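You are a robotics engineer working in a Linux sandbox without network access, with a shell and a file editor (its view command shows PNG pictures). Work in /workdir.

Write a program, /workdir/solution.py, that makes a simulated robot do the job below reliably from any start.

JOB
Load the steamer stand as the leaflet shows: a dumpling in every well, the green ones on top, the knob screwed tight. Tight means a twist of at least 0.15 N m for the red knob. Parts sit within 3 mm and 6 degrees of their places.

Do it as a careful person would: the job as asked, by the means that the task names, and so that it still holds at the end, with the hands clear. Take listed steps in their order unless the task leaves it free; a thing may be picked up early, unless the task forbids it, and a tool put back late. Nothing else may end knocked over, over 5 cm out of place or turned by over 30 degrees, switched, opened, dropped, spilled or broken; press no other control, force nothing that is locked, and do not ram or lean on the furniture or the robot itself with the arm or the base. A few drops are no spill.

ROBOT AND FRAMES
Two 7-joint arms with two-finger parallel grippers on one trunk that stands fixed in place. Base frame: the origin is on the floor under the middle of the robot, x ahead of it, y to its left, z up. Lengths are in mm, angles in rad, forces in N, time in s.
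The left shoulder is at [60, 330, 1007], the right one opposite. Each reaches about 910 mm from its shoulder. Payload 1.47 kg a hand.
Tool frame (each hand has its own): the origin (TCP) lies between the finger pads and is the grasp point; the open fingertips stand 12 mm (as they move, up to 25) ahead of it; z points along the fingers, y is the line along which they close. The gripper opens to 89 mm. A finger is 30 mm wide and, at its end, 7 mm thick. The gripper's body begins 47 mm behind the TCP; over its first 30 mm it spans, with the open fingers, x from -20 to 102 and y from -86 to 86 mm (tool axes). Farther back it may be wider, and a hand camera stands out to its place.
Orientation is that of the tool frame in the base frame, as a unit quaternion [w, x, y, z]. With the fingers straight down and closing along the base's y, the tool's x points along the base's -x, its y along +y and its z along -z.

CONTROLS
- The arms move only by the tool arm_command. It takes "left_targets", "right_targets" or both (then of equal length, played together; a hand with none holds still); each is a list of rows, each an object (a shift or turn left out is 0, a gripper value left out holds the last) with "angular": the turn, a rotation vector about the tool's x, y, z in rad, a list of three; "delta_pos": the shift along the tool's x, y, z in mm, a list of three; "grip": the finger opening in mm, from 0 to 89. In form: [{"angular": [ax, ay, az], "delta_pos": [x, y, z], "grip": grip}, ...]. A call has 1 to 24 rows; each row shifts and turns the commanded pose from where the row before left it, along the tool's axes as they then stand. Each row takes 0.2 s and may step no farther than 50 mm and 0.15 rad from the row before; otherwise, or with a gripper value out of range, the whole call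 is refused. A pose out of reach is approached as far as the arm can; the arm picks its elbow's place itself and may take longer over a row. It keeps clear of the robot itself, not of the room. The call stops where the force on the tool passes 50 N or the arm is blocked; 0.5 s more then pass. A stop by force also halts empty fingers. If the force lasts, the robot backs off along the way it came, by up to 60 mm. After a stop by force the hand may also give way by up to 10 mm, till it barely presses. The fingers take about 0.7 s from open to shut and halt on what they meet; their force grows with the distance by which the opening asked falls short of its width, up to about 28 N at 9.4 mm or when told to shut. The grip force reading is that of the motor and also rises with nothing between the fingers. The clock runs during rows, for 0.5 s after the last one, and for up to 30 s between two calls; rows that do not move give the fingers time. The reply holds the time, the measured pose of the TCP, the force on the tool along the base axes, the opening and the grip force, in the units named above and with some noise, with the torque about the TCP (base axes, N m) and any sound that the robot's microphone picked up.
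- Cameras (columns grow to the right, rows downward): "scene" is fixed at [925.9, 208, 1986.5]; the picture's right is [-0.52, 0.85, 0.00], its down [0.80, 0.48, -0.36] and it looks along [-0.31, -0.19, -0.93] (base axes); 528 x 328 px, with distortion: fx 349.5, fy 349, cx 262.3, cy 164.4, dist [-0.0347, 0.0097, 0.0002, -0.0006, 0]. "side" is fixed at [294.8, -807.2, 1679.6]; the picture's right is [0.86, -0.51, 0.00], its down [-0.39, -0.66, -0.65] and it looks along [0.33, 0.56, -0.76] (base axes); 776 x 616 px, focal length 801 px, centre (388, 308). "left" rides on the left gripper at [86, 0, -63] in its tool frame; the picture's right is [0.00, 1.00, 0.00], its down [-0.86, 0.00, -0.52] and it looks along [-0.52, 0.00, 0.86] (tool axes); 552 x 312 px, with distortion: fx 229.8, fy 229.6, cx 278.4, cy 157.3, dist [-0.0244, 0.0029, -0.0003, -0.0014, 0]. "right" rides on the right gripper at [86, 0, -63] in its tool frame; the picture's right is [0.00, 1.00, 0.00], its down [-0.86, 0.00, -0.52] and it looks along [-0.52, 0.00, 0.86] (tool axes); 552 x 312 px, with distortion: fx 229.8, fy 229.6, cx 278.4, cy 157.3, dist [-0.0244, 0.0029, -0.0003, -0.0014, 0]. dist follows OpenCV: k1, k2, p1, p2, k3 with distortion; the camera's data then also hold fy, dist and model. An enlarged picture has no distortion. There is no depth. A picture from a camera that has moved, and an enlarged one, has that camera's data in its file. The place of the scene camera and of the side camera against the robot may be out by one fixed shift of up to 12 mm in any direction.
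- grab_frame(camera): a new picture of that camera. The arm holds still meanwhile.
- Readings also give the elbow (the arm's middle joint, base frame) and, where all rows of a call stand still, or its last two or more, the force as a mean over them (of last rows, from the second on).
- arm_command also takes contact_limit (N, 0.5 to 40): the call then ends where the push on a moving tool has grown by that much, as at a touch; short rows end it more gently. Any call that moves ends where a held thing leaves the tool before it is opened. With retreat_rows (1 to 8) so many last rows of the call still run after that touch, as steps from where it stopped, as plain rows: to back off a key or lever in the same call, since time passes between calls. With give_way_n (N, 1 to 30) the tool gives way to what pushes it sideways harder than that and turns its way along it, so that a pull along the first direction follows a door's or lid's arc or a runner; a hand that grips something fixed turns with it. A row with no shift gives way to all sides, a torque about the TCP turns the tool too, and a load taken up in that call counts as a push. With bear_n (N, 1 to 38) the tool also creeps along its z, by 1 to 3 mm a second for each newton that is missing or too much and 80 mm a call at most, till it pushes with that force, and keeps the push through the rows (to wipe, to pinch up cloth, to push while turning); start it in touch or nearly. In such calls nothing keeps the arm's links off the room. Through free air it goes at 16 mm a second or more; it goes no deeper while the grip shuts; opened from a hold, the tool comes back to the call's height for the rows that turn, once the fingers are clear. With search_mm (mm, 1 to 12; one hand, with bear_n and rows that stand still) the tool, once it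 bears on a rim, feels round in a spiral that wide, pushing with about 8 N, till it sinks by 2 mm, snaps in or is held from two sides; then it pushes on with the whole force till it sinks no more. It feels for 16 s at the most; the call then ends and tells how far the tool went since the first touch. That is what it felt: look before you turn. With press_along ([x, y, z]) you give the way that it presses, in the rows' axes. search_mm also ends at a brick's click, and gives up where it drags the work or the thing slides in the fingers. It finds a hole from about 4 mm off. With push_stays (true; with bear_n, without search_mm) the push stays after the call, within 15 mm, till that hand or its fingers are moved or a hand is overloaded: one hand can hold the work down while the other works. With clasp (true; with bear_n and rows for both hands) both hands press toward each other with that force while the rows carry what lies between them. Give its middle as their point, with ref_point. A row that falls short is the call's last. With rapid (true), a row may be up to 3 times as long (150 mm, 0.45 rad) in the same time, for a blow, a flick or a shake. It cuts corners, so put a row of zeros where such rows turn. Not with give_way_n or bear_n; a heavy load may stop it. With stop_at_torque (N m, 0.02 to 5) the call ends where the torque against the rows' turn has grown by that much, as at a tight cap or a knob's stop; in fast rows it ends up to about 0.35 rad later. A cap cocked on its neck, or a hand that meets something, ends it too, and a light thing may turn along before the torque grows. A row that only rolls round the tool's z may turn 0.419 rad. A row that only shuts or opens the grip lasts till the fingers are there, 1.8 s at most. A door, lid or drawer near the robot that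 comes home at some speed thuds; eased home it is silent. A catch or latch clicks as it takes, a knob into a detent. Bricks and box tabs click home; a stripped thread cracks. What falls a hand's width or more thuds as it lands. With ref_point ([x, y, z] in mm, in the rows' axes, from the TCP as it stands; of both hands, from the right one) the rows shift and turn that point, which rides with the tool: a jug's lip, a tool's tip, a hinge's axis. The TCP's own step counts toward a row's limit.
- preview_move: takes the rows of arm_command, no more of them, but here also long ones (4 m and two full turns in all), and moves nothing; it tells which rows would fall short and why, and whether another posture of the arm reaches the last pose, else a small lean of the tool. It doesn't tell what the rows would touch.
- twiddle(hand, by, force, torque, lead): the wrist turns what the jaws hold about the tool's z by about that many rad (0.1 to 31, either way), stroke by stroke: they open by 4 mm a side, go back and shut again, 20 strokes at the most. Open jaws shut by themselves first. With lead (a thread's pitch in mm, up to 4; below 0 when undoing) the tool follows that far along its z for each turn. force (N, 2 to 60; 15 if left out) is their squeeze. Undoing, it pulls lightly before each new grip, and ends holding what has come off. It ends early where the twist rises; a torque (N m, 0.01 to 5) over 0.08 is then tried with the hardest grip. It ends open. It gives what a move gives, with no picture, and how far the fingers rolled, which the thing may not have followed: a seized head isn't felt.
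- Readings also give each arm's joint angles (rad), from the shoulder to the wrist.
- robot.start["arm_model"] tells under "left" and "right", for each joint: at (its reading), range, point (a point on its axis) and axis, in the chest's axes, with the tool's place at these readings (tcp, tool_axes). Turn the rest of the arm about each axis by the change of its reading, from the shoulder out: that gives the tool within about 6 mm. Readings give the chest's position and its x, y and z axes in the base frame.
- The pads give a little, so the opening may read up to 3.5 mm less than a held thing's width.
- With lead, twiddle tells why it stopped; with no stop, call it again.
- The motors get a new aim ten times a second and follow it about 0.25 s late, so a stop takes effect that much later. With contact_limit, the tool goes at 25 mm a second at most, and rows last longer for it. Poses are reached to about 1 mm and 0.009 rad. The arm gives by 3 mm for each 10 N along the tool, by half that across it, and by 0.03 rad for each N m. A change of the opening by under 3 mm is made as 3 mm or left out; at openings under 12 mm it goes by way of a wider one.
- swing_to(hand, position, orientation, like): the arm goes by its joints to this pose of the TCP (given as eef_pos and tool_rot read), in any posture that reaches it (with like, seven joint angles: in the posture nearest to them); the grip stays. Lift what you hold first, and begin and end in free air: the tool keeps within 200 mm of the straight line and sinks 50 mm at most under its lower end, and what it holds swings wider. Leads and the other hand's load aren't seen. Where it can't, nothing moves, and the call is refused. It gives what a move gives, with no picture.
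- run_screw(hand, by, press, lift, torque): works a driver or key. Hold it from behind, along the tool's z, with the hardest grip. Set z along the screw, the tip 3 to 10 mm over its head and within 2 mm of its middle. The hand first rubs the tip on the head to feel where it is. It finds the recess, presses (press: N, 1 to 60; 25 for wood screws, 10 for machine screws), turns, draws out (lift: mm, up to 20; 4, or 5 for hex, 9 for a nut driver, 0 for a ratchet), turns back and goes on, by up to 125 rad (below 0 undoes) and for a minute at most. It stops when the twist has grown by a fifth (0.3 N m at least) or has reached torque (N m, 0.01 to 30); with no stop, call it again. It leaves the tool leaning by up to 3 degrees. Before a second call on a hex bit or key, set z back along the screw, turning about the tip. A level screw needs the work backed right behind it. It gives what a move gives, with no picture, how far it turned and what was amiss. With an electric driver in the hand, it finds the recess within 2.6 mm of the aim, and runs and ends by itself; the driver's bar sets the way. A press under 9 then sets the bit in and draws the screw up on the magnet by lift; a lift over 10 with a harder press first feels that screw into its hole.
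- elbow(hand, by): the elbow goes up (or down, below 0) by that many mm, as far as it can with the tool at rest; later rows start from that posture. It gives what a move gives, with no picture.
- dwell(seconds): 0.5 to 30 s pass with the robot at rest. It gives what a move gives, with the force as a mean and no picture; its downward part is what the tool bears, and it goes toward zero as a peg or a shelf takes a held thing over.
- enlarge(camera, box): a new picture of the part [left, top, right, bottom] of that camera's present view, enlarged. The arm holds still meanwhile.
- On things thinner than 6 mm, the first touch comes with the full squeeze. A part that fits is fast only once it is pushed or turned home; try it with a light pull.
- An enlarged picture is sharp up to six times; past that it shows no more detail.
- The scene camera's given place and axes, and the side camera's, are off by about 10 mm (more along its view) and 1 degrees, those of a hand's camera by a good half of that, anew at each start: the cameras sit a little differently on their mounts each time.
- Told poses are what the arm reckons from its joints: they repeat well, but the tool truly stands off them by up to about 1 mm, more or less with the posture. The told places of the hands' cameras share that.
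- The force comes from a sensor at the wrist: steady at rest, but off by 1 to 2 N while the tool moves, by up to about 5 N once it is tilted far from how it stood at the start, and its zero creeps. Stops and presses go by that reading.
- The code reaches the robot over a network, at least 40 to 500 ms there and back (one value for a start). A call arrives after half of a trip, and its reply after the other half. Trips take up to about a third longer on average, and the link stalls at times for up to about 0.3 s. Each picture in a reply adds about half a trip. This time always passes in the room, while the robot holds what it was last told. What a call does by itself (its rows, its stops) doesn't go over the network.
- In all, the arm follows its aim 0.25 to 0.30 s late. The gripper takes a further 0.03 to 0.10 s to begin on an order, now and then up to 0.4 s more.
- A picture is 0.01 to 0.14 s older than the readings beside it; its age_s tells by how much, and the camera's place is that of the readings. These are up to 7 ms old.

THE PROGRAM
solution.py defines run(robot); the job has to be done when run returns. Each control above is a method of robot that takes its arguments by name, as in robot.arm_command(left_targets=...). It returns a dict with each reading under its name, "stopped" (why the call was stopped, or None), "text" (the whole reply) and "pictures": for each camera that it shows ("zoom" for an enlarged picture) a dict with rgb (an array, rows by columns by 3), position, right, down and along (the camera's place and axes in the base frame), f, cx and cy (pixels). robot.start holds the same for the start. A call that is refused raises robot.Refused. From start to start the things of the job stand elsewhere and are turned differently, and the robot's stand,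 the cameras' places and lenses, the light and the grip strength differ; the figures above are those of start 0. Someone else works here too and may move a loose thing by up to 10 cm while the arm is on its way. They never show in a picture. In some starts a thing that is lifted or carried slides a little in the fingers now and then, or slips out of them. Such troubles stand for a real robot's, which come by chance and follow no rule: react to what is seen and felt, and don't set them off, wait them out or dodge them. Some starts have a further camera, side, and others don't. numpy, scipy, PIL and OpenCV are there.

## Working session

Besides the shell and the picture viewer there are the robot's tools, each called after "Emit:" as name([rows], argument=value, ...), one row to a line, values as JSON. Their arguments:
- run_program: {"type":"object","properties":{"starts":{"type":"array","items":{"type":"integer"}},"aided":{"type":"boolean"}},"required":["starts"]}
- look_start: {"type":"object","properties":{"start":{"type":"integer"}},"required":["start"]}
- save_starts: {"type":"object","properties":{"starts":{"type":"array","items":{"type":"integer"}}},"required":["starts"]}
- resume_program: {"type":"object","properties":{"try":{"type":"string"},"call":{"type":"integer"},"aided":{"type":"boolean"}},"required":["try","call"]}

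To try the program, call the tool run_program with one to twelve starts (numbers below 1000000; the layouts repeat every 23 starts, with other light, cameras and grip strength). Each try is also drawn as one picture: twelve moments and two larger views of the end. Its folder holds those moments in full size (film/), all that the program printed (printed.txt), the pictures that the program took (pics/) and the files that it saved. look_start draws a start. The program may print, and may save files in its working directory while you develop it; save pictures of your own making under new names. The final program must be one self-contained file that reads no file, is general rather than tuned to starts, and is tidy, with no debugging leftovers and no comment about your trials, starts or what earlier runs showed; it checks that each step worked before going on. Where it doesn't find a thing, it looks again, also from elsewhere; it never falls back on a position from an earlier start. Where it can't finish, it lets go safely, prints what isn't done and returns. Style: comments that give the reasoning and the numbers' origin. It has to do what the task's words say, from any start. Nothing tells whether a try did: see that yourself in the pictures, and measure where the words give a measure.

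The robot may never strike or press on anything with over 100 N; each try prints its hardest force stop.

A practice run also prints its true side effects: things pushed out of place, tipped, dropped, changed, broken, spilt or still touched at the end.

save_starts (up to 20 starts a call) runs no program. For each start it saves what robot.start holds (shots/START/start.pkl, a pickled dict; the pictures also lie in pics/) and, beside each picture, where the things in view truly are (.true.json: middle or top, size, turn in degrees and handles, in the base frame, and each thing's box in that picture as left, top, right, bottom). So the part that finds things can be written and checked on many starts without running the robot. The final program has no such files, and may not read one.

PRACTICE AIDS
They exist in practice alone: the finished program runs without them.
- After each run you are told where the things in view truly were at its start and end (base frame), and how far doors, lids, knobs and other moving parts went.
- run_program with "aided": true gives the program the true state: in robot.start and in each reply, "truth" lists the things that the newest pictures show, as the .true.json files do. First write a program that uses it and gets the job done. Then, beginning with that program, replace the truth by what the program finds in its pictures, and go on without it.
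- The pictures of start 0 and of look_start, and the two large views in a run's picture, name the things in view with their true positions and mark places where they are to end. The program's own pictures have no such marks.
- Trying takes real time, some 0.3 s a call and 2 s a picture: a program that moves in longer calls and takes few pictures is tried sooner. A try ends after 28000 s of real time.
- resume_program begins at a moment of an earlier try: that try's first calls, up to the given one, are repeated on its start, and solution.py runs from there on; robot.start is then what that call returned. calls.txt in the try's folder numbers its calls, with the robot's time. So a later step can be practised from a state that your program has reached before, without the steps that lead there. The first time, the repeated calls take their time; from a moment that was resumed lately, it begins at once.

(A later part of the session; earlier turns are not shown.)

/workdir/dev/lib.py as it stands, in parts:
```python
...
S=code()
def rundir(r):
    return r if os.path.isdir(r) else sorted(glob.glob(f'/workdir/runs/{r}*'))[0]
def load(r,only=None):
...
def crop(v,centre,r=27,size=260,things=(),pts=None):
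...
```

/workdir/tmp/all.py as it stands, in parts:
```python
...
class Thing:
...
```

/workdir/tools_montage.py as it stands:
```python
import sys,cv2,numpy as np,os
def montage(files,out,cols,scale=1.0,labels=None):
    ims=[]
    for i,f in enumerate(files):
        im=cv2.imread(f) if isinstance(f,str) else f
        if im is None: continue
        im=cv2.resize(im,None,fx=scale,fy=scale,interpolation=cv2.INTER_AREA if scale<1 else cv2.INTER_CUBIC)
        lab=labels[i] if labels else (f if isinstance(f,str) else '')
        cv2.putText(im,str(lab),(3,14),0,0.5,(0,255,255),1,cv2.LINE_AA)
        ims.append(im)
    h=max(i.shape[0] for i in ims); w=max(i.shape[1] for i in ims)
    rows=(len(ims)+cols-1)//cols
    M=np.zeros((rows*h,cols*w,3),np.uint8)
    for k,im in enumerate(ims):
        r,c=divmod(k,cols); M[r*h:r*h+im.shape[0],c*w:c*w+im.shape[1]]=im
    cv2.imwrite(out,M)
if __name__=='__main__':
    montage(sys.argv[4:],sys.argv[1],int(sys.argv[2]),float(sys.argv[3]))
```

```bash
cd /workdir; for s in 7 10 21 19 2; do echo "=== $s"; grep -n -B7 -A1 "slipped out" runs/033_start$s/dbg.txt | cut -c1-230; done
```

```text
=== 7
171-  inspect green dumpling [ 636.06 -145.21  783.5 ] tilt 0 0 match 0.82 0.98 
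172-16 green dumpling right [ 636. -145.  784.] tilt 0 pitch -10 [ 5.   0.  24.4] ('final', np.float64(912.5), 0) mark -2.1 clock 883.8 plan 16.5
173-  hover [-0.3  -0.13  0.  ] 0.76 
174-   settle [-1.22 -0.49 -0.56] [-0.12 -0.49 -0.16] 
175-  grip 34.6 3.1 err [ 0.78 -0.19 -0.26]
176-   !! right stopped in row 8 (right hand): the held thing left the tool; the commanded pose is now the measured one [] [ 652.9   63.4 1001.5] [ 0.5 -0.1  0.3]
177-  held [ 6.48 -0.03 20.7 ] moved [ 1.39 -0.03  1.1 ] turn [0.57 0.32 0.1 ] 0.22 33.6 <[  0.66  -0.32 115.28] 0 93.0>
178:!!! Step 16: a part slipped out of the fingers.
179-survey [628.41  39.49 775.  ] 20 [('wheat', []), ('green', [0.94, 0.81, 0.79]), ('short', [0.95, 0.19]), ('long ', []), ('knob', [1.0]), ('plate', [])]
=== 10
116-  placed [ 0.6  -0.25  0.  ] 0.89 <[-0.75 -0.35  0.13] 0 31.0>
117-12 wheat dumpling right [ 634. -369.  784.] tilt 0 pitch 0 [ 0.   0.  24.4] ('final', np.float64(870.0), 10) mark -2.7 clock 588.4 plan 1.9
118-  hover [ 0.98 -0.82  0.  ] 0.87 <[-0.48 -0.33  0.5 ] 0 -139.0>
119-   settle [ 1.98 -0.67  1.8 ] [ 1.08  0.33 -0.  ] [-0.52 -0.77 -0.  ] 
120-  grip 35.6 2.6 err [-0.22 -0.57 -0.  ]
121-   !! right stopped in row 8 (right hand): the held thing left the tool; the commanded pose is now the measured one [] [ 634.1 -369.6  873.4] [-0.3  0.2 -0.4]
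122-  held [ 1.07 -0.06 19.95] moved [ 0.56 -0.06  0.06] turn [ 0.54  0.05 -0.  ] 0.24 33.6 <[-7.18  0.17 70.64] 0 -134.0>
123:!!! Step 12: a part slipped out of the fingers.
124-survey [677.63  39.68 775.  ] 26 [('wheat', [0.95]), ('green', [0.95, 0.87, 0.89, 0.79]), ('short', [0.77]), ('long ', [0.87]), ('knob', [0.72]), ('plate', [60.0])]
=== 21
66-  placed [1.23 0.56 0.  ] 0.81 <[0.28 0.   0.51] 0 139.0>
67-6 wheat dumpling left [ 576. -210.  784.] tilt 0 pitch -10 [-5.   0.  24.4] ('final', np.float64(821.5), 0) mark -2.0 clock 473.8 plan 2.9
68-  hover [ 0.68 -0.53  0.  ] 0.77 <[-0.28  0.08  0.5 ] 0 -140.0>
69-   settle [ 1.6   0.21 -0.2 ] [-0.6  -0.19 -0.1 ] 
70-  grip 34.8 2.6 err [-0.2  -0.59 -0.3 ]
71-   !! left stopped in row 9 (left hand): the held thing left the tool; the commanded pose is now the measured one [] [626.9  23.4 961.3] [-0.3  0.4  0.3]
72-  held [-1.59 -0.08 21.89] moved [ 2.84 -0.08  2.27] turn [1.55 0.71 0.27] 0.26 34.1 <[-19.6   11.54 118.47] 0 141.0>
73:!!! Step 6: a part slipped out of the fingers.
74-survey [678.18  41.34 775.  ] 26 [('wheat', [0.99, 0.95, 0.85, 0.99, 0.6, 0.56]), ('green', [0.99, 0.95, 0.87, 0.82]), ('short', []), ('long ', [0.95, 0.94]), ('knob', [1.0]), ('plate', [70.0, 66.0])]
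--
149-  inspect wheat dumpling [ 571.38 -478.88  773.53] tilt 158 96 match 0.81 0.93 <[ 0.38  0.12 -0.47] 159 102.0>
150-10 wheat dumpling right [ 793. -164.  779.] tilt 35 pitch -52 [-5.   0.  24.4] ('aside', array([585., -55., 788.]), 28) mark -6.3 clock 1078.0 plan 13.7
151-  hover [0.08 0.66 0.  ] 0.83 <[ 0.64  0.4  -0.14] 33 -70.0>
152-   settle [-0.52  0.13  0.26] 
153-  grip 34.8 3.1 err [-0.82  0.13  0.76]
154-   !! right stopped in row 7 (right hand): the held thing left the tool; the commanded pose is now the measured one [] [624.5 -81.1 869.5] [-0.4  0.5 -0.4]
155-  held [ 0.84 -0.14 24.85] moved [ 1.77 -0.14  2.26] turn [1.83 1.05 2.35] 0.26 33.5 
156:!!! Step 10: a part slipped out of the fingers.
157-survey [677.96  40.86 775.  ] 26 [('wheat', [0.87, 0.85, 0.57, 0.15, 0.2]), ('green', [0.99, 0.95, 0.91, 0.82]), ('short', []), ('long ', [0.94]), ('knob', [1.0]), ('plate', [70.0])]
=== 19
163-  lowered [-0.53  0.38  1.3 ] [-0.1 -0.1  1.1]
164-  placed [-0.72 -0.27  0.  ] 0.78 <[ 0.4  -0.22  0.18] 0 135.0>
165-13 long spacer right [524. -71. 788.] tilt 0 pitch 0 [ 5.  0. 25.] ('final', np.float64(877.0), 0) mark -0.8 clock 949.4 plan 0.1
166-  hover [-0.3  -0.13  0.01] 0.99 <[0.71 0.6  0.02] 0 155.0>
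167-   settle [-1.21  1.53  0.19] [ 0.49 -0.57  0.19] [ 0.39 -0.57  0.29] 
168-  grip 20.0 28.4 err [-0.41  0.23  0.19]
169-   !! right stopped in row 8 (right hand): the held thing left the tool; the commanded pose is now the measured one [] [520.9 -75.6 887.4] [ 0.2 -0.1  0.4]
170:!!! Step 13: a part slipped out of the fingers.
171-survey [629.58  -7.89 775.  ] 20 [('wheat', [0.46]), ('green', [0.92, 0.82, 0.87, 0.77]), ('short', [0.93]), ('long ', [0.94]), ('knob', [0.97]), ('plate', [67.0])]
--
184-  down [-0.19  0.86 63.52] [ 0.7  0.9 -0.1]
185-  seated [ 0.43 -0.3   1.12] 0.85 tilt 0.0 yaw 44.8 <[0.77 1.48 0.12] 0 -169.0>
186-14 plate left [693. 508. 778.] tilt 0 pitch 0 [ 0.  72.  24.6] ('final', np.float64(902.5), 0) mark -0.1 clock 1021.1 plan 0.0
187-  hover [-0.42  0.17 -0.08] 24 <[ 0.31 -0.62  0.74] 0 175.0>
188-   settle [ 0.77  0.08 -0.77] [-0.23  0.18  0.53] 
189-  grip 6.4 27.1 err [-0.33  0.22  0.93]
190-   !! left stopped in row 7 (left hand): the held thing left the tool; the commanded pose is now the measured one [] [619.4 515.8 868.2] [-0.2  0.1 -0.1]
191:!!! Step 14: a part slipped out of the fingers.
192-survey [629.57  -8.07 775.  ] 20 [('wheat', [0.42]), ('green', [0.92, 0.87, 0.82, 0.77]), ('short', [0.93]), ('long ', []), ('knob', [0.97]), ('plate', [66.0])]
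=== 2
46-  placed [ 1.04 -0.46  0.  ] 0.95 <[0.84 0.26 0.58] 0 -133.0>
47-4 wheat dumpling right [ 560. -197.  783.] tilt 0 pitch -10 [-5.   0.  24.4] ('final', np.float64(821.5), 0) mark -1.2 clock 346.4 plan 3.3
48-  hover [-1.54  1.54  0.  ] 0.89 <[-0.32  0.09  0.5 ] 0 -101.0>
49-   settle [ 0.47  0.72 -1.1 ] [ 0.67 -0.78  0.5 ] [-0.13  0.22  0.1 ] 
50-  grip 35.2 3.8 err [-0.03  0.22 -0.3 ]
51-   !! right stopped in row 5 (right hand): the held thing left the tool; the commanded pose is now the measured one [] [ 557.6 -194.8  858. ] [ 0.1  0.  -0.1]
52-  held [-1.45  0.11 25.08] moved [2.88 0.11 5.44] turn [-1.32  0.98 -0.23] 0.32 33.5 <[-4.59  2.37 49.84] 0 -101.0>
53:!!! Step 4: a part slipped out of the fingers.
54-survey [577.36  -9.33 775.  ] 26 [('wheat', [1.0, 0.99, 0.96, 0.45, 0.93, 0.9, 0.9, 0.6, 0.35]), ('green', [0.98, 0.98, 0.77, 0.99]), ('short', [0.78]), ('long ', [0.94, 0.92]), ('knob', [1.0]), ('plate', [84.0, 66.0, 14.0])]
--
104-  seated [ 0.18 -0.06  0.45] 17 tilt 0.2 yaw 44.0 <[0.08 0.67 0.45] 0 -91.0>
105-9 wheat dumpling right [ 481. -344.  784.] tilt 0 pitch 0 [ 5.   0.  24.4] ('final', np.float64(867.0), 0) mark -0.9 clock 676.4 plan 0.7
106-  hover [-1.06 -0.65  0.  ] 0.89 <[-0.57  0.25  0.5 ] 0 101.0>
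107-   settle [-0.43  1.15 -0.1 ] [ 0.47 -0.95 -0.6 ] [-0.13  0.95  0.8 ] 
108-  grip 35.2 3.4 err [0.47 0.95 1.1 ]
109-   !! right stopped in row 10 (right hand): the held thing left the tool; the commanded pose is now the measured one [] [ 548.1 -141.8 1007.9] [ 0.1 -0.6  0. ]
110-  held [ 8.32 -0.05 22.51] moved [ 2.37 -0.05  3.51] turn [0.83 1.5  0.  ] 0.32 33.2 
111:!!! Step 9: a part slipped out of the fingers.
112-survey [577.8  -9.7 775. ] 26 [('wheat', [0.96, 0.92, 0.45, 0.56, 0.37]), ('green', [0.98, 0.87, 0.77, 0.99]), ('short', [0.78]), ('long ', [0.94]), ('knob', [1.0]), ('plate', [84.0])]
```

```bash
cd /workdir && for s in 0 3 4; do echo "=== $s"; awk '/^20 /{f=1} f' runs/033_start$s/dbg.txt | head -60 | cut -c1-260; done
```

```text
=== 0
20 knob right [ 472. -278.  784.] tilt 0 pitch 0 [ 0.   0.  24.7] ('final', np.float64(943.0), 0) mark -0.0 clock 872.1 plan 0.0
  hover [ 0.48 -0.74 -0.  ] 0.97 
   settle [ 0.36 -0.6   1.03] [-0.34  0.3  -0.27] 
  grip 31.7 27.9 err [0.06 0.1  0.43]
  rim [-0.69 -0.44  0.07] 0.84 <[ 0.01 -0.51 -0.43] 0 179.0>
  rod [-1.54  0.48  0.01] 0.44 [576.47  38.97 923.01]
  held [ 0.47  0.12 26.  ] moved [ 0.57  0.12 -0.6 ] turn [-0.29  0.73 -0.  ] 0.93 31.7 <[ -6.77 -19.35 132.6 ] 0 147.0>
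   settle [-1.12  1.27 -0.11] [-0.02 -0.53  0.09] 
   !! right stopped in row 7 (right hand): the force on the tool changed by as much as was asked; the commanded pose now l [] [576.2  38.9 979.6] [-0.1 -0.5 -0.1]
   !! right stopped in row 6 (right hand): the force on the tool changed by as much as was asked; the commanded pose now l [] [576.5  39.2 979.4] [ 0.2 -0.5 -0.2]
  knob on [0.28 0.17 0.39] [ 0.2 -0.5 -0.2]
  twiddle the grip shut on nothing [ 3.78 -1.13 10.59] 0.0 ['clock: 1001.7', 'fingers rolled: 1.92', 'strokes: 2', 'stopped: the grip shut on nothing']
   settle [ 3.58 -0.63 21.49]    !! right stopped in row 2 (right hand): the force on the tool passed its limit at 53 N (the readings are from after the [] [580.   38.8 989.4] [-1.7 -1.2  2.6]
!!! Step 20: stopped in row 2 (right hand): the force on the tool passed its limit at 53 N (the readings are from after the stop); the commanded pose is now the measured one.
!!! Step 20: no knob is to be seen.
survey [578.    39.12 775.  ] 26 [('wheat', []), ('green', []), ('short', [0.22]), ('long ', []), ('knob', [0.46]), ('plate', [])]
     poses 0.24 [(0.41, 46, 74, 918.4), (0.3, 104, 158, 922.6), (0.36, 119, 53, 918.5), (0.27, 90, -38, 924.7)]
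  inspect knob [578.4   32.16 936.21] tilt 46 74 match 0.41 0.63 <[ 0.4  -6.84 33.21] 0 179.0>
20 knob left [578.  32. 936.] tilt 46 pitch 0 [ 0.   0.  24.7] ('final', np.float64(943.0), 0) mark -0.0 clock 1121.6 plan 13.8
  hover [-3.88  4.18  0.  ] 0.35 <[-3.48 -2.66 33.21] 0 179.0>
   settle [ 0.86  0.43 -1.7 ] [0.96 0.73 0.7 ] [ 0.26  0.13 -0.4 ] 
   !! left stopped in row 6 (left hand): the force on the tool changed by as much as was asked; the commanded pose now li [] [579.4  54.4 974.8] [0.3 0.6 0.1]
  grip 32.3 28.1 err [ 0.66 -0.07  0.4 ]
  rim [-3.46 16.39  0.  ] 0.24 <[ -7.72 -14.82 -13.5 ] 4 -79.0>
!!! Step 20: the stand is not where it was.
  rim [-2.3   5.48 -0.02] 0.7 <[-0.42  8.12 -2.52] 14 -159.0>
  rod [ 1.18 -0.82 -0.  ] 0.34 [590.76 131.3  923.  ]
  held [ 6.39  0.06 23.32] moved [ 6.64  0.06 -3.21] turn [ 1.05  4.21 -0.  ] 0.67 32.0 <[-13.63  18.16 130.89] 99 61.0>
   settle [-0.08  0.48  0.26] 
   !! left stopped in row 11 (left hand): the force on the tool changed by as much as was asked; the commanded pose now l [] [592.3 136.1 974.3] [-0.9 -0.5  0.1]
   !! left stopped in row 7 (left hand): the force on the tool changed by as much as was asked; the commanded pose now li [] [592.6 136.  974.4] [-0.8 -0.3 -0.1]
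  knob on [ 0.32  0.18 -2.34] [-0.8 -0.3 -0.1]
  twiddle the grip shut on nothing [ 0.22  0.58 -6.04] 0.0 ['clock: 1199.9', 'stops so far: 1, the hardest at 53 N', 'fingers rolled: 1.047', 'strokes: 1', 'stopped: the grip shut on nothing']
   settle [0.12 0.18 0.16] 
  twiddle the jaws are shut, and hold nothing [  0.12   0.18 -11.14] 0.0 ['clock: 1203.2', 'stops so far: 1, the hardest at 53 N', 'fingers rolled: 0.0', 'strokes: 0', 'stopped: the jaws are shut, and hold nothing']
   settle [0.12 0.18 0.36] 
  twiddle the jaws are shut, and hold nothing [ -0.48  -0.22 -11.04] 0.0 ['clock: 1206.2', 'stops so far: 1, the hardest at 53 N', 'fingers rolled: 0.0', 'strokes: 0', 'stopped: the jaws are shut, and hold nothing']
   settle [ 0.32  0.38 -0.64] [-0.48 -0.42  0.36] [0.52 0.48 0.36] 
  twiddle the jaws are shut, and hold nothing [  0.42   0.38 -11.14] 0.0 ['clock: 1211.4', 'stops so far: 1, the hardest at 53 N', 'fingers rolled: 0.0', 'strokes: 0', 'stopped: the jaws are shut, and hold nothing']
   settle [ 0.32  0.28 -0.74] [-0.98 -0.32  0.26] [ 0.52 -0.52  0.36] 
  twiddle the jaws are shut, and hold nothing [  0.52  -0.52 -11.24] 0.0 ['clock: 1216.5', 'stops so far: 1, the hardest at 53 N', 'fingers rolled: 0.0', 'strokes: 0', 'stopped: the jaws are shut, and hold nothing']
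   settle [0.22 0.38 0.16] 
  twiddle the jaws are shut, and hold nothing [  0.32   0.38 -11.24] 0.0 ['clock: 1219.5', 'stops so far: 1, the hardest at 53 N', 'fingers rolled: 0.0', 'strokes: 0', 'stopped: the jaws are shut, and hold nothing']
   settle [ 0.02  0.28 -1.04] [0.12 0.18 0.16] 
  seated [-0.42  0.34 16.17] 0.14 tilt 0.0 yaw 65.8 <[-0.84  8.47 49.67] 14 -159.0>
  seated [ -0.75   1.34 -13.63] 0.22 tilt 0.0 yaw 65.8 <[-1.17  9.46 19.87] 14 -159.0>
!!! Step 20: the knob is not on the rod.
!!! Step 20: the stand is not to be seen.
survey [587.37 140.14 775.  ] 20 [('wheat', []), ('green', [0.87, 0.87, 0.87]), ('short', [0.67, 0.64]), ('long ', []), ('knob', [0.79]), ('plate', [])]
     poses 0.41 [(0.77, 68, 144, 907.8), (0.78, 69, 144, 908.1), (0.79, 69, 143, 907.8), (0.48, 126, -66, 903.8)]
  inspect knob [582.72 150.21 922.9 ] tilt 69 143 match 0.79 0.92 
20 knob left [583. 150. 923.] tilt 69 pitch 34 [-10.    0.   24.7] ('aside', array([480.,   5., 784.]), 0) mark -4.7 clock 1384.6 plan 13.8
  hover [-0.47  0.66  0.01] 0.94 
   settle [ 0.43  0.67 -0.85] [0.93 0.77 0.15] [-0.97 -0.53  0.25] 
  grip 31.7 27.4 err [-0.27 -0.93 -0.05]
  held [-10.16   0.13  27.83] moved [-0.68  0.13  1.97] turn [ 0.69  4.02 -0.47] 0.92 31.7 
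   settle [-1.09 -0.64 -0.35] [ 0.21 -0.24 -0.75] [-0.09 -0.14  0.35] 
  lowered [-0.19 -0.34  0.95] [-0.3 -1.7 -0.2]
  inspect knob [481.27   3.98 784.  ] tilt 0 0 match 0.97 0.96 
20 knob left [481.   4. 784.] tilt 0 pitch 0 [ 0.   0.  24.7] ('final', np.float64(943.0), 0) mark -0.0 clock 1421.4 plan 15.7
=== 3
20 knob right [719. -97. 784.] tilt 0 pitch 0 [ 0.   0.  24.7] ('aside', array([570., -25., 784.]), 0) mark -0.6 clock 1365.0 plan 0.1
  hover [-0.41 -0.16  0.  ] 0.98 
   settle [-1.16  0.99 -0.08] [0.24 0.19 0.92] [ 0.34 -0.01 -0.28] 
  grip 31.6 27.5 err [ 0.34 -0.11  0.02]
  held [-0.5   0.14 26.01] moved [-0.22  0.14 -0.19] turn [-0.27  0.54 -0.  ] 0.96 31.6 
   settle [ 0.47 -0.5  -0.01] 
  lowered [ 0.57 -0.9   0.39] [-0.5 -0.1 -0.4]
  inspect knob [569.71 -26.44 784.  ] tilt 0 0 match 0.99 0.98 
20 knob left [570. -26. 784.] tilt 0 pitch 0 [ 0.   0.  24.7] ('final', np.float64(943.0), 0) mark -0.7 clock 1494.9 plan 17.9
  hover [ 0.32 -0.3  -0.01] 0.97 
   settle [ 1.27 -0.66  0.23] [-0.03  0.04  0.63] 
  grip 31.6 27.7 err [0.47 0.14 0.73]
  rim [-0.81  0.2   0.04] 0.73 <[-1.47 -1.73 -0.46] 0 91.0>
  rod [-1.18  2.21  0.01] 0.41 [676.35  89.48 923.01]
  held [-0.49 -0.1  26.23] moved [-0.19 -0.1  -0.67] turn [0.29 0.64 0.  ] 0.98 31.6 <[ -4.53 -10.48 133.37] 0 -159.0>
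   settle [-1.39  1.06  0.67] [-0.39  0.36 -0.43] 
   !! left stopped in row 9 (left hand): the force on the tool changed by as much as was asked; the commanded pose now li [] [677.1  89.5 979.6] [ 0.4 -0.3  0.7]
   !! left stopped in row 8 (left hand): the force on the tool changed by as much as was asked; the commanded pose now li [] [677.1  89.5 979.7] [ 0.2 -0.1  0.6]
  knob on [0.11 0.36 0.47] [ 0.2 -0.1  0.6]
  twiddle the grip shut on nothing [ 0.61  1.26 -2.73] 0.0 ['clock: 1553.1', 'fingers rolled: 2.618', 'strokes: 2', 'stopped: the grip shut on nothing']
   settle [-0.39 -0.04 -0.03] 
  twiddle the jaws are shut, and hold nothing [ -0.29   0.16 -11.43] 0.0 ['clock: 1556.8', 'fingers rolled: 0.0', 'strokes: 0', 'stopped: the jaws are shut, and hold nothing']
   settle [-0.29  0.16  0.07] 
  twiddle the jaws are shut, and hold nothing [ -0.29   0.16 -11.43] 0.0 ['clock: 1560.3', 'fingers rolled: 0.0', 'strokes: 0', 'stopped: the jaws are shut, and hold nothing']
   settle [-0.29  0.16  0.07] 
  twiddle the jaws are shut, and hold nothing [ -0.29   0.16 -11.43] 0.0 ['clock: 1563.9', 'fingers rolled: 0.0', 'strokes: 0', 'stopped: the jaws are shut, and hold nothing']
   settle [ 0.91 -0.54 -0.03] [-0.59  0.06 -0.23] 
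  twiddle the jaws are shut, and hold nothing [ -0.49   0.06 -11.63] 0.0 ['clock: 1568.7', 'fingers rolled: 0.0', 'strokes: 0', 'stopped: the jaws are shut, and hold nothing']
   settle [-0.49  0.06 -0.13] 
  twiddle the jaws are shut, and hold nothing [ -0.59   0.06 -11.63] 0.0 ['clock: 1572.2', 'fingers rolled: 0.0', 'strokes: 0', 'stopped: the jaws are shut, and hold nothing']
   settle [ 0.31  0.36 -0.13] 
  seated [-0.28  1.28  8.1 ] 0.27 tilt 0.0 yaw 45.4 <[-2.93  1.76 43.6 ] 0 91.0>
  seated [-0.41  0.71 -5.26] 0.18 tilt 0.0 yaw 45.4 <[-3.06  1.19 30.24] 0 91.0>
!!! Step 20: the knob is not on the rod.
!!! Step 20: the stand is not to be seen.
!!! Step 20: the stand is not to be seen.
survey [679.68  87.96 775.  ] 20 [('wheat', [0.21]), ('green', []), ('short', []), ('long ', []), ('knob', [0.68]), ('plate', [])]
     poses 0.29 [(0.88, 130, 103, 906.3), (0.88, 129, 103, 906.2), (0.78, 136, 101, 907.0), (0.39, 89, -36, 906.7)]
  inspect knob [679.82 113.3  926.83] tilt 130 103 match 0.88 0.99 <[ 0.82 24.3  23.83] 0 91.0>
!!! Step 20: no knob can be reached.
!!! Step 20: no knob can be reached.
!!! Step 20: no knob can be reached.
!!! Step 20: no knob can be reached.
!!! Step 20: no knob can be reached.
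!!! Step 20: no knob can be reached.
!!! Step 20: no knob can be reached.
!!! Step 20: no knob can be reached.
=== 4
20 knob right [747. -69. 784.] tilt 0 pitch -20 [ 0.   0.  24.7] ('aside', array([570., -70., 784.]), 0) mark -1.6 clock 1282.0 plan 0.9
  hover [-0.03  0.35 -0.03] 0.92 
   settle [ 0.67  0.24 -0.36] [-0.23 -0.36  0.44] 
  grip 31.5 28.0 err [-0.13 -0.26  0.34]
  held [-1.06 -0.1  26.93] moved [-0.62 -0.1   0.42] turn [-1.98  0.09 -0.73] 0.87 31.5 
   settle [ 0.02  0.37 -0.33] 
  lowered [ 0.52 -0.63 -0.23] [-0.2 -0.3  1.4]
  inspect knob [570.42 -70.82 784.  ] tilt 0 0 match 0.97 0.91 
20 knob right [570. -71. 784.] tilt 0 pitch 0 [ 0.   0.  24.7] ('aside', array([570., -70., 784.]), 0) mark -0.7 clock 1326.7 plan 12.9
  hover [ 0.08  0.84 -0.03] 0.98 
   settle [ 0.   -0.82 -0.45] [ 0.1  -0.82 -0.05] [ 0.4   0.48 -0.45] 
  grip 31.5 28.1 err [0.5  0.78 0.15]
  held [-0.35 -0.13 25.94] moved [ 0.11 -0.13 -0.39] turn [ 0.38  0.58 -0.  ] 0.98 31.5 
   settle [ 0.34  0.55 -0.03] 
  lowered [0.14 0.65 1.27] [ 0.6 -0.3  0. ]
  inspect knob [570.   -69.51 784.  ] tilt 0 0 match 0.97 0.96 
20 knob right [570. -70. 784.] tilt 0 pitch 0 [ 0.   0.  24.7] ('aside', array([570., -70., 784.]), 0) mark -0.7 clock 1373.6 plan 12.1
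  hover [-0.59  0.53 -0.02] 0.98 
   settle [ 0.29 -0.12 -0.26] 
  grip 31.5 28.3 err [0.69 0.18 0.64]
  held [ 0.33 -0.14 26.97] moved [ 0.07 -0.14  0.15] turn [ 0.29  0.69 -0.  ] 0.99 31.5 
   settle [0.12 0.64 0.43] [ 0.42 -0.56  0.73] [ 0.22  0.54 -0.37] 
  lowered [0.12 0.44 0.33] [ 0.8 -0.5 -0.1]
  inspect knob [571.15 -70.63 784.  ] tilt 0 0 match 0.98 0.89 
20 knob right [571. -71. 784.] tilt 0 pitch 0 [ 0.   0.  24.7] ('aside', array([570., -70., 784.]), 0) mark -0.7 clock 1421.4 plan 12.9
  hover [-0.72  0.65 -0.01] 0.99 
   settle [-0.03 -0.13 -0.66] 
  grip 31.3 27.9 err [0.27 0.17 0.04]
  held [-0.38 -0.1  27.33] moved [-0.49 -0.1   1.12] turn [ 0.5   0.46 -0.  ] 0.69 31.3 
   settle [ 0.15  0.24 -0.33] 
  lowered [-0.05  0.24  0.47] [ 0.6 -0.1  0.1]
  inspect knob [571.11 -70.41 784.  ] tilt 0 0 match 0.96 0.91 
20 knob right [571. -70. 784.] tilt 0 pitch 0 [ 0.   0.  24.7] ('aside', array([570., -70., 784.]), 0) mark -0.7 clock 1465.3 plan 14.3
  hover [-0.83  1.03 -0.01] 0.98 
   settle [ 0.52 -0.32  0.13] 
  grip 31.5 27.8 err [ 0.42 -0.12  0.43]
  held [-0.24  0.06 26.37] moved [-0.54  0.06 -0.24] turn [-0.24  0.32  0.  ] 0.95 31.5 
   settle [0.47 0.34 0.93] [ 0.77 -0.86 -0.47] [-0.53 -0.16 -0.47] 
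  lowered [-0.43  0.04  0.53] [ 0.8 -0.1 -0.1]
  inspect knob [570.13 -70.45 784.  ] tilt 0 0 match 0.97 0.91 
20 knob right [570. -70. 784.] tilt 0 pitch 0 [ 0.   0.  24.7] ('aside', array([570., -70., 784.]), 0) mark -0.7 clock 1512.0 plan 13.2
  hover [-1.    0.39 -0.01] 0.98 
   settle [-0.43 -0.24  0.44] 
  grip 31.3 27.8 err [-0.03 -0.24  0.54]
  held [-0.09 -0.11 26.63] moved [-0.35 -0.11 -0.08] turn [ 0.04  0.52 -0.  ] 0.96 31.3 
   settle [-0.25 -0.08  0.47] 
  lowered [ 0.25 -0.38  1.17] [ 0.7 -0.2 -0.4]
  inspect knob [571.12 -70.78 784.  ] tilt 0 0 match 0.97 0.91 
20 knob right [571. -71. 784.] tilt 0 pitch 0 [ 0.   0.  24.7] ('aside', array([570., -70., 784.]), 0) mark -0.7 clock 1556.2 plan 13.8
  hover [-0.93  0.52 -0.02] 0.99 
   settle [ 0.11 -0.94  1.05] [0.61 0.16 0.05] 
  grip 31.5 27.4 err [0.51 0.26 0.15]
  held [-0.31 -0.2  26.24] moved [-0.33 -0.2  -0.08] turn [0.71 0.66 0.  ] 0.98 31.5 
   settle [0.41 0.14 0.16] 
  lowered [ 0.51 -0.16  0.46] [ 0.5 -0.4 -0.2]
  inspect knob [571.74 -70.39 784.  ] tilt 0 0 match 0.97 0.91 
20 knob right [572. -70. 784.] tilt 0 pitch 0 [ 0.   0.  24.7] ('aside', array([570., -70., 784.]), 0) mark -0.7 clock 1601.5 plan 13.5
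  hover [ 0.44  0.03 -0.03] 0.97 
   settle [ 0.92 -0.24  0.65] [-0.58  0.56 -0.15] [ 0.02 -0.24 -0.25] 
  grip 31.5 28.0 err [ 0.12 -0.34 -0.15]
```

```bash
cd /workdir && tail -42 runs/033_start7/dbg.txt | cut -c1-200 | head -32; grep -h -E "knob on|twiddle the tw|twiddle None" runs/0{28,31,33}_*/dbg.txt | cut -c1-200; for r in runs/0{28,31,33}_*; do awk '/^20 /{f=1} f' $r/dbg.txt | grep -E "^  (rim|rod|knob on)" | head -3 | tr '\n' ' ' | cut -c1-230; echo $r; done; cat dev/lib.py dev/fits.py
```

```text
  held [ 6.48 -0.03 20.7 ] moved [ 1.39 -0.03  1.1 ] turn [0.57 0.32 0.1 ] 0.22 33.6 <[  0.66  -0.32 115.28] 0 93.0>
!!! Step 16: a part slipped out of the fingers.
survey [628.41  39.49 775.  ] 20 [('wheat', []), ('green', [0.94, 0.81, 0.79]), ('short', [0.95, 0.19]), ('long ', []), ('knob', [1.0]), ('plate', [])]
     lead 0.0 70 -32 0.9
     lead 0.2 70 -32 0.83
  inspect green dumpling [748.72  26.54 778.53] tilt 70 -32 match 0.83 1.0 
     lead 0.0 0 0 0.9
     lead 0.32 0 0 0.89
  inspect green dumpling [ 605.12 -217.08  783.5 ] tilt 0 0 match 0.89 0.93 
16 green dumpling right [ 605. -217.  784.] tilt 0 pitch -10 [ 5.   0.  24.4] ('final', np.float64(912.5), 0) mark -2.1 clock 1045.8 plan 36.1
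  hover [-0.22  0.41  0.  ] 0.82 
   settle [-0.37  1.95  1.04] [ 0.53 -0.35  0.14] 
  grip 34.6 2.9 err [ 0.63  0.05 -0.06]
  held [ 5.71 -0.09 18.73] moved [ 0.58 -0.09 -1.11] turn [ 0.39 -0.14  0.07] 0.94 34.6 <[ -1.28  -1.   118.23] 0 93.0>
  well [658.13  70.14 898.15] [-0.93  0.62] 10
   settle [-0.69 -0.58  1.45] [0.41 0.62 0.35] [-0.69 -0.68 -0.05] 
  lowered [0.31 0.32 0.15] [0.6 0.3 1.4]
  placed [-0.07 -0.29  0.  ] 0.83 <[-1.94 -1.15 45.65] 0 93.0>
     lead 0.0 0 0 0.9
     lead 0.27 0 0 0.85
  inspect green dumpling [ 607.7  -414.05  783.5 ] tilt 0 0 match 0.85 0.95 <[-0.3  -0.05  0.5 ] 0 -1.0>
17 green dumpling right [ 608. -414.  784.] tilt 0 pitch 0 [-5.   0.  24.4] ('final', np.float64(912.5), 0) mark -0.9 clock 1104.4 plan 12.5
  hover [-0.41  0.22  0.  ] 0.81 <[-0.71  0.17  0.5 ] 0 -1.0>
   settle [-1.59  0.03 -0.5 ] [ 1.11 -0.17  0.9 ] [-0.19  0.03 -0.6 ] 
  grip 34.6 2.0 err [-0.49  0.23  0.2 ]
  held [-5.24  0.09 19.34] moved [-0.77  0.09  1.23] turn [-1.3  1.   0. ] 0.5 34.6 <[-0.74 -0.29 -1.45] 0 39.0>
  well [597.7    9.52 898.52] [-0.36  0.63] 12
   settle [-1.87 -0.05  0.06] [ 0.83 -0.05 -1.14] [-0.27  0.35  0.26] 
  lowered [-0.37  0.75  1.26] [0.1 0.3 0.4]
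  placed [-0.35  0.66  0.  ] 0.87 <[-0.65  0.18  0.02] 0 39.0>
!!! Step 18: no green dumpling can be reached.
!!! Step 18: no green dumpling can be reached.
  knob on [ 0.14 -0.47 -6.77] [-0.7  0.2  0.2]
  twiddle None [ -0.66  -0.07 -10.37] 47.3 clock: 1285.9
  twiddle None [  0.04   0.13 -13.17] 46.1 clock: 1348.6
  twiddle the twist at the wrist rose to the torque asked for [ -0.06  -0.37 -13.47] 46.1 clock: 1373.4
  knob on [-0.01  0.17 -5.32] [ 0.1  0.7 -0.1]
  twiddle None [ 0.59  0.27 -9.32] 47.1 clock: 1171.1
  twiddle None [  0.59  -0.53 -11.92] 47.1 clock: 1235.0
  twiddle the twist at the wrist rose to the torque asked for [  0.09   0.17 -12.32] 47.1 clock: 1271.0
  knob on [-0.3   0.21 -7.18] [0.1 0.5 0.2]
  twiddle None [-1.3   0.11 -6.08] 46.4 clock: 991.9
  twiddle None [-1.7   0.11 -6.68] 46.4 clock: 1054.9
  twiddle the twist at the wrist rose to the torque asked for [-1.    0.71 -7.28] 45.4 clock: 1090.7
  knob on [ 0.17  0.33 -5.78] [ 1.9 -1.1  0.1]
  twiddle None [-0.33  1.13 -7.58] 46.7 ['clock: 1279.3', 'fingers rolled: 17.453', 'strokes: 7']
  twiddle None [ -0.53   1.23 -14.68] 47.4 ['clock: 1344.2', 'fingers rolled: 15.708', 'strokes: 6']
  twiddle the twist at the wrist rose to the torque asked for [ -0.03   0.73 -11.88] 46.7 ['clock: 1380.9', 'fingers rolled: 4.485', 'strokes: 4', 'stopped: the twist at the wrist rose to the torque a
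  knob on [-0.34 -0.12 -5.38] [ 0.1 -0.3 -0.3]
  twiddle None [-0.64  0.08 -6.58] 46.8 ['clock: 1399.7', 'fingers rolled: 16.755', 'strokes: 6']
  twiddle None [ -0.54   0.38 -14.28] 47.1 ['clock: 1464.8', 'fingers rolled: 15.882', 'strokes: 6']
  twiddle the twist at the wrist rose to the torque asked for [ -0.54  -0.22 -12.88] 45.9 ['clock: 1501.9', 'fingers rolled: 4.957', 'strokes: 4', 'stopped: the twist at the wrist rose to the torque a
  knob on [ 0.    0.13 -5.92] [ 0.5 -0.5  0.1]
  twiddle None [ 1.3   1.23 -6.12] 46.8 ['clock: 1648.5', 'fingers rolled: 16.93', 'strokes: 6']
  twiddle None [ -0.1    1.23 -15.62] 46.8 ['clock: 1714.9', 'fingers rolled: 15.882', 'strokes: 6']
  twiddle the twist at the wrist rose to the torque asked for [  1.9    1.83 -11.02] 46.8 ['clock: 1752.1', 'fingers rolled: 4.922', 'strokes: 4', 'stopped: the twist at the wrist rose to the torque a
  knob on [-0.3   0.24 -6.16] [ 0.7 -0.1  0. ]
  twiddle None [-2.   -0.26 -6.66] 46.3 ['clock: 1200.8', 'fingers rolled: 18.151', 'strokes: 7']
  twiddle None [ -2.     0.34 -13.16] 47.3 ['clock: 1265.0', 'fingers rolled: 15.708', 'strokes: 6']
  twiddle the twist at the wrist rose to the torque asked for [ -1.9    0.34 -11.26] 46.3 ['clock: 1302.7', 'fingers rolled: 3.595', 'strokes: 4', 'stopped: the twist at the wrist rose to the torque a
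  knob on [0.28 0.17 0.39] [ 0.2 -0.5 -0.2]
  knob on [ 0.32  0.18 -2.34] [-0.8 -0.3 -0.1]
  knob on [ 0.09 -0.26 -0.56] [-0.4 -0.5  0.3]
  knob on [-0.24 -0.34 -5.28] [-0.1 -1.4  0.9]
  twiddle None [-0.84 -0.84 -6.28] 46.7 ['clock: 1268.3', 'fingers rolled: 16.581', 'strokes: 6']
  twiddle None [ -0.94  -0.24 -15.28] 46.7 ['clock: 1334.8', 'fingers rolled: 15.708', 'strokes: 6']
  twiddle the twist at the wrist rose to the torque asked for [ -0.94  -1.44 -11.58] 47.2 ['clock: 1370.8', 'fingers rolled: 5.411', 'strokes: 4', 'stopped: the twist at the wrist rose to the torque a
  knob on [ 0.25  0.46 -4.75] [-0.4  0.5  0.2]
  twiddle None [-1.35  0.96 -5.75] 46.8 ['clock: 1796.7', 'fingers rolled: 19.199', 'strokes: 7']
  twiddle None [ -0.45   1.56 -13.65] 47.2 ['clock: 1862.4', 'fingers rolled: 15.708', 'strokes: 6']
  twiddle the twist at the wrist rose to the torque asked for [  0.45   2.16 -11.75] 47.2 ['clock: 1890.1', 'fingers rolled: 2.286', 'strokes: 3', 'stopped: the twist at the wrist rose to the torque a
  knob on [0.11 0.36 0.47] [ 0.2 -0.1  0.6]
  knob on [-0.47  0.21 -4.8 ] [-0.8 -1.4  0.5]
  twiddle None [ 0.13 -0.69 -5.1 ] 46.8 ['clock: 1431.1', 'fingers rolled: 18.326', 'strokes: 7']
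  twiddle None [ -0.47   1.11 -13.9 ] 47.1 ['clock: 1495.0', 'fingers rolled: 15.708', 'strokes: 6']
  twiddle the twist at the wrist rose to the torque asked for [  0.03   0.31 -12.9 ] 47.7 ['clock: 1530.5', 'fingers rolled: 4.067', 'strokes: 4', 'stopped: the twist at the wrist rose to the torque a
  rim [-0.44 -0.78  0.03] 0.99 <[-1.25 -0.16 -0.47] 0 90.0>   rod [-0.41  0.82  0.  ] 0.83 [624.34 -11.34 923.  ]   knob on [ 0.14 -0.47 -6.77] [-0.7  0.2  0.2] 
runs/028_start17
  rim [-1.93  2.59  0.15] 0.92 <[-0.55  0.93 -0.35] 0 90.0>   rod [0.06 0.4  0.01] 0.71 [578.5   90.33 923.01]   knob on [-0.01  0.17 -5.32] [ 0.1  0.7 -0.1] 
runs/028_start20
  rim [-0.1   0.13  0.01] 1.0 <[-0.13  0.07 -0.49] 0 91.0>   rod [-0.02 -1.03  0.  ] 0.7 [624.85  -8.96 923.  ]   knob on [-0.3   0.21 -7.18] [0.1 0.5 0.2] 
runs/028_start22
  rim [-0.65 -0.04  0.25] 0.99 <[-0.97  0.39 -0.25] 0 -90.0>   rod [-0.35 -0.22  0.01] 0.79 [576.68  90.17 923.01]   knob on [ 0.17  0.33 -5.78] [ 1.9 -1.1  0.1] 
runs/031_start1
runs/031_start10
  rim [-0.16 -0.16  0.16] 0.93 <[-0.19  0.33 -0.34] 0 -179.0>   rod [-0.18 -0.59  0.  ] 0.76 [578.63 -12.25 923.  ]   knob on [-0.34 -0.12 -5.38] [ 0.1 -0.3 -0.3] 
runs/031_start12
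  rim [0.62 0.26 0.27] 1.0 <[-0.08 -0.9  -0.23] 0 179.0>   rod [-0.64 -0.36  0.  ] 0.82 [620.28  47.73 923.  ]   knob on [ 0.    0.13 -5.92] [ 0.5 -0.5  0.1] 
runs/031_start18
runs/031_start21
runs/031_start3
runs/031_start4
runs/031_start5
runs/031_start7
  rim [ 1.87 -2.29  0.13] 0.99 <[ 0.15  0.02 -0.37] 0 -90.0>   rod [0.01 0.23 0.  ] 0.76 [629.16 -56.75 923.  ]   knob on [-0.3   0.24 -6.16] [ 0.7 -0.1  0. ] 
runs/031_start8
  rim [-0.69 -0.44  0.07] 0.84 <[ 0.01 -0.51 -0.43] 0 179.0>   rod [-1.54  0.48  0.01] 0.44 [576.47  38.97 923.01]   knob on [0.28 0.17 0.39] [ 0.2 -0.5 -0.2] 
runs/033_start0
runs/033_start10
  rim [ 0.04 -0.12  0.12] 0.87 <[ 0.49 -0.38 -0.38] 0 179.0>   rod [-0.62 -0.03  0.01] 0.82 [578.87  -9.41 923.01]   knob on [-0.24 -0.34 -5.28] [-0.1 -1.4  0.9] 
runs/033_start13
  rim [-0.37 -1.01  0.15] 0.91 <[ 0.15 -1.01 -0.35] 0 -180.0>   rod [-0.42  0.33  0.01] 0.8 [628.73  -8.68 923.01]   knob on [ 0.25  0.46 -4.75] [-0.4  0.5  0.2] 
runs/033_start19
runs/033_start2
runs/033_start21
  rim [-0.81  0.2   0.04] 0.73 <[-1.47 -1.73 -0.46] 0 91.0>   rod [-1.18  2.21  0.01] 0.41 [676.35  89.48 923.01]   knob on [0.11 0.36 0.47] [ 0.2 -0.1  0.6] 
runs/033_start3
runs/033_start4
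  rim [0.38 0.52 0.13] 0.89 <[-0.31 -0.25 -0.37] 0 -91.0>   rod [-0.08  0.7   0.  ] 0.8 [626.61 -60.55 923.  ]   knob on [-0.47  0.21 -4.8 ] [-0.8 -1.4  0.5] 
runs/033_start5
runs/033_start7
import sys,glob,json,pickle,types,os
sys.path.insert(0,'/workdir')
from tools_montage import montage
import numpy as np, cv2
def code():
    m=types.ModuleType('sol'); sys.modules['sol']=m
    src=''.join(open(f).read() for f in sorted(glob.glob('/workdir/src/*.py')))
    open('/workdir/tmp/all.py','w').write(src)
    exec(compile(src,'/workdir/tmp/all.py','exec'),m.__dict__); return m
S=code()
def rundir(r):
    return r if os.path.isdir(r) else sorted(glob.glob(f'/workdir/runs/{r}*'))[0]
def load(r,only=None):
    "views of a run"
    d=rundir(r); L=pickle.load(open(d+'/log.pkl','rb')); files=sorted(glob.glob(d+'/pics/*_zoom.png'),key=lambda f:int(os.path.basename(f).split('_')[0])); V=[]
    for n,(e,f) in enumerate(zip([e[1] for e in L if e[0]=='pic'],files)):
        if only is not None and n not in only: V.append(None); continue
        pic=json.load(open(f[:-3]+'json')); pic['rgb']=cv2.imread(f)[...,::-1].copy()
        cam=types.SimpleNamespace(told_place=e['told'],place=e['place'],axes=e['axes'],tint=e.get('tint',np.array([.3,-.3,4.4])),pad_give=1.5)
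        v=S.View(pic,cam,e['gap']); v.meta=e; v.n=n; V.append(v)
    for e in L:
        if e[0]=='cover' and e[1]<len(V) and V[e[1]] is not None: V[e[1]].covered=cv2.imdecode(e[2],0).astype(np.float32)
    return V,L
def bgr(v): return v.picture['rgb'][...,::-1].copy()
def truth(start):
    T={}
    for f in glob.glob(f'/workdir/shots/{start%23}/pics/*.true.json'):
        for t in json.load(open(f))['things']: T[t['name'],tuple(t['centre'])]=t
    return list(T.values())

def draw(im,v,thing,col=(0,255,255),k=1):
    P,uv,n=S.outline(v,thing)
    for p in uv: cv2.circle(im,tuple((((p+.5)*k-.5)*16).round().astype(int)),10,col,-1,cv2.LINE_AA,4)
    a=(v.project(np.array([thing.centre,thing.centre+thing.axis*15]))*k).astype(int); cv2.line(im,tuple(a[0]),tuple(a[1]),col,1,cv2.LINE_AA)
    return im
RUNS=['014_start1','014_start4','014_start8','014_start10','015_start25','015_start28','015_start32','015_start41','015_start42','015_start44']
def survey(r):
    V,L=load('runs/'+r); V=[v for v in V if v.meta['by'].endswith('/run')]
    for h in('left','right'):
        W=[v for v in V if v.meta['hand']==h]; cam=W[0].camera
        for v in W: v.camera=cam
        S.measure_tint(cam,[v for v in W if v.C[0]>500])
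    return V

def states(r): return [e[1] for e in pickle.load(open(rundir(r)+'/log.pkl','rb')) if e[0]=='state']
def job(state):
    j=S.Job(types.SimpleNamespace(start=pickle.load(open('/workdir/shots/0/start.pkl','rb')))); S.restore(j,state); return j
def scans(r):
    "list of (zoom views, wide views) for each survey of a job run"
    L=pickle.load(open(rundir(r)+'/log.pkl','rb')); P=[e[1] for e in L if e[0]=='pic']
    idx=[i for i,e in enumerate(P) if e['by'].split('/')[-1] in('scan','get_bearings')]
    V,_=load(r,set(idx)); out=[]
    for i in idx:
        if not out or i-last>5: out.append(([],[]))
        last=i; out[-1][int(V[i].f<300)].append(V[i])
    for Z,W in out:
        for h in('left','right'):
            A=[v for v in Z+W if v.meta['hand']==h]
            if not A: continue
            for v in A: v.camera=A[-1].camera
            S.measure_tint(A[-1].camera,[v for v in A if v.C[0]>500 and v.f>300])
    return out
KINDS={k.name:k for k in (*S.SMALL,S.PLATE,S.FOOT,S.ROD)}
def mkview(pic,e):
    cam=types.SimpleNamespace(told_place=e['told'],place=e['place'],axes=e['axes'],tint=e.get('tint'))
    v=S.View(pic,cam,e['gap']); v.meta=e; return v
def crop(v,centre,r=27,size=260,things=(),pts=None):
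    "upright crop round a point"
    c=v.project(centre); k=size/(2*r*float(v.scale(centre)))
    M=np.array([[-k,0,size/2+k*c[0]],[0,-k,size/2+k*c[1]]])
    im=cv2.warpAffine(bgr(v),M,(size,size),flags=cv2.INTER_CUBIC)
    for t,col in things:
        for p in S.outline(v,t)[1]: cv2.circle(im,tuple(((M@np.r_[p,1])*16).round().astype(int)),12,col,-1,cv2.LINE_AA,4)
    for P,col in pts or []:
        for p in P: cv2.circle(im,tuple(((M@np.r_[p,1])*16).round().astype(int)),14,col,-1,cv2.LINE_AA,4)
    return im
"usage: fits.py run what [from] [count] : draws logged fits"
from lib import *
r=sys.argv[1]; what=sys.argv[2].split(','); a=int(sys.argv[3]) if len(sys.argv)>3 else 0; n=int(sys.argv[4]) if len(sys.argv)>4 else 12
K={k.name:k for k in (*S.SMALL,S.PLATE,S.FOOT,S.ROD)}
L=pickle.load(open(rundir(r)+'/log.pkl','rb')); F=[e for e in L if e[0]=='fit' and (e[1] in what or 'all' in what)][a:][:n]
V,_=load(r,{i for e in F for i in e[2]}); ims=[]; lab=[]
for e in F:
    t=S.Thing(K[e[3]['kind']],e[3]['centre'],e[3]['frame'])
    for i in e[2]:
        v=V[i]; im=draw(bgr(v),v,t)
        if t.kind is S.PLATE:
            for p in v.project(t.place(S.VENTS.reshape(-1,3))): cv2.circle(im,tuple((p*16).round().astype(int)),16,(0,0,255),-1,cv2.LINE_AA,4)
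        im=cv2.resize(im,(400,228),interpolation=cv2.INTER_AREA)
        ims.append(im); lab.append(f"{i} {e[1]} {e[3]['match']:.2f}")
montage(ims,'tmp/m1.png',4,1,lab)
```

View /workdir/runs/033_start7/film.png

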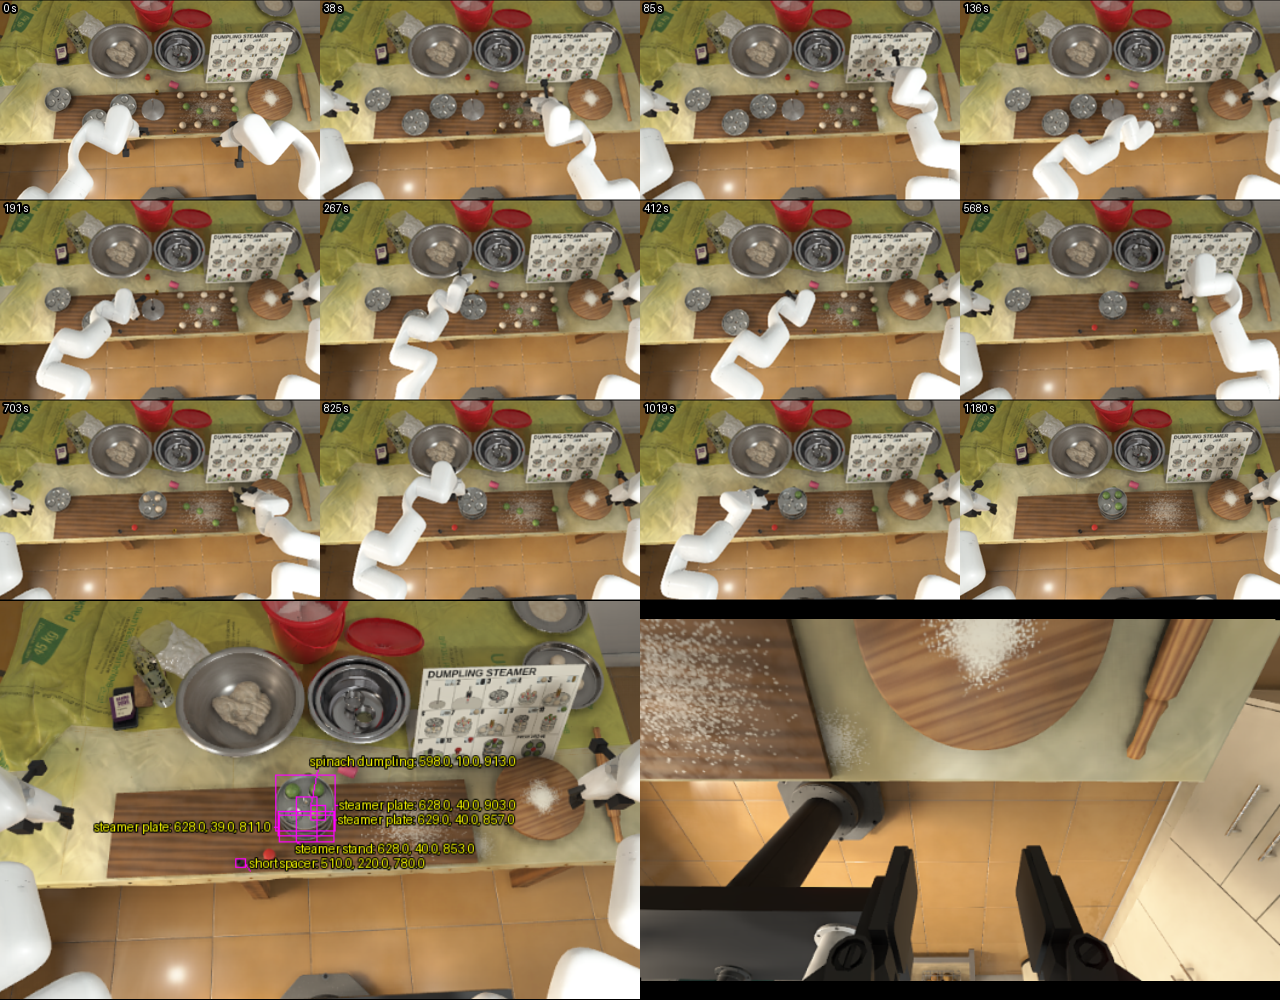

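```bash
cd /workdir && cat > dev/r1.py <<'E'
from lib import *
ims=[];lab=[]
for r in '033_start0','033_start3','033_start5','033_start13','033_start19':
    L=pickle.load(open(rundir(r)+'/log.pkl','rb')); F=[e for e in L if e[0]=='fit' and e[1] in('rod','rim')]
    R=[i for i,e in enumerate(F) if e[1]=='rod']
    print(r,[round(float(F[i][3]['match']),2) for i in R],[np.round(F[i][3]['centre'][:2],1).tolist() for i in R])
    for i in R[6:8]:
        e=F[i]; V,_=load(r,set(e[2])); v=V[e[2][0]]
        t=S.Thing(S.ROD,e[3]['centre'],e[3]['frame'])
        ims.append(crop(v,t.centre+8*S.UP,22,300,[(t,(0,255,255))])); lab.append(f"{r[4:]} {e[2][0]} {e[3]['match']:.2f}")
montage(ims,'tmp/m1.png',4,1,lab)
E
python3 dev/r1.py
```

```text
033_start0 [0.9, 0.78, 0.82, 0.76, 0.78, 0.8, 0.8, 0.44, 0.34, 0.49] [[577.3, 39.4], [577.1, 38.9], [579.6, 37.9], [578.5, 39.1], [578.9, 39.0], [578.5, 38.9], [579.0, 39.3], [576.5, 39.0], [590.8, 131.3], [592.0, 129.1]]
033_start3 [0.84, 0.69, 0.65, 0.67, 0.71, 0.78, 0.72, 0.41] [[677.5, 88.9], [677.6, 88.3], [679.9, 89.1], [679.1, 88.2], [678.6, 87.6], [679.2, 88.1], [678.7, 87.6], [676.3, 89.5]]
033_start5 [0.92, 0.77, 0.77, 0.65, 0.81, 0.83, 0.67, 0.8] [[628.1, -61.3], [628.7, -60.2], [628.0, -60.9], [628.6, -60.3], [628.2, -60.5], [626.6, -60.5], [626.6, -60.5], [626.6, -60.6]]
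033_start13 [0.92, 0.85, 0.84, 0.76, 0.87, 0.7, 0.7, 0.82] [[577.7, -10.2], [577.8, -9.1], [578.1, -9.3], [578.5, -9.4], [578.5, -9.6], [578.5, -9.7], [579.0, -9.3], [578.9, -9.4]]
033_start19 [0.88, 0.75, 0.79, 0.68, 0.79, 0.71, 0.72, 0.8] [[628.1, -9.5], [628.4, -7.4], [628.8, -7.0], [628.8, -8.6], [629.3, -7.2], [628.9, -8.7], [629.3, -7.8], [628.7, -8.7]]
```

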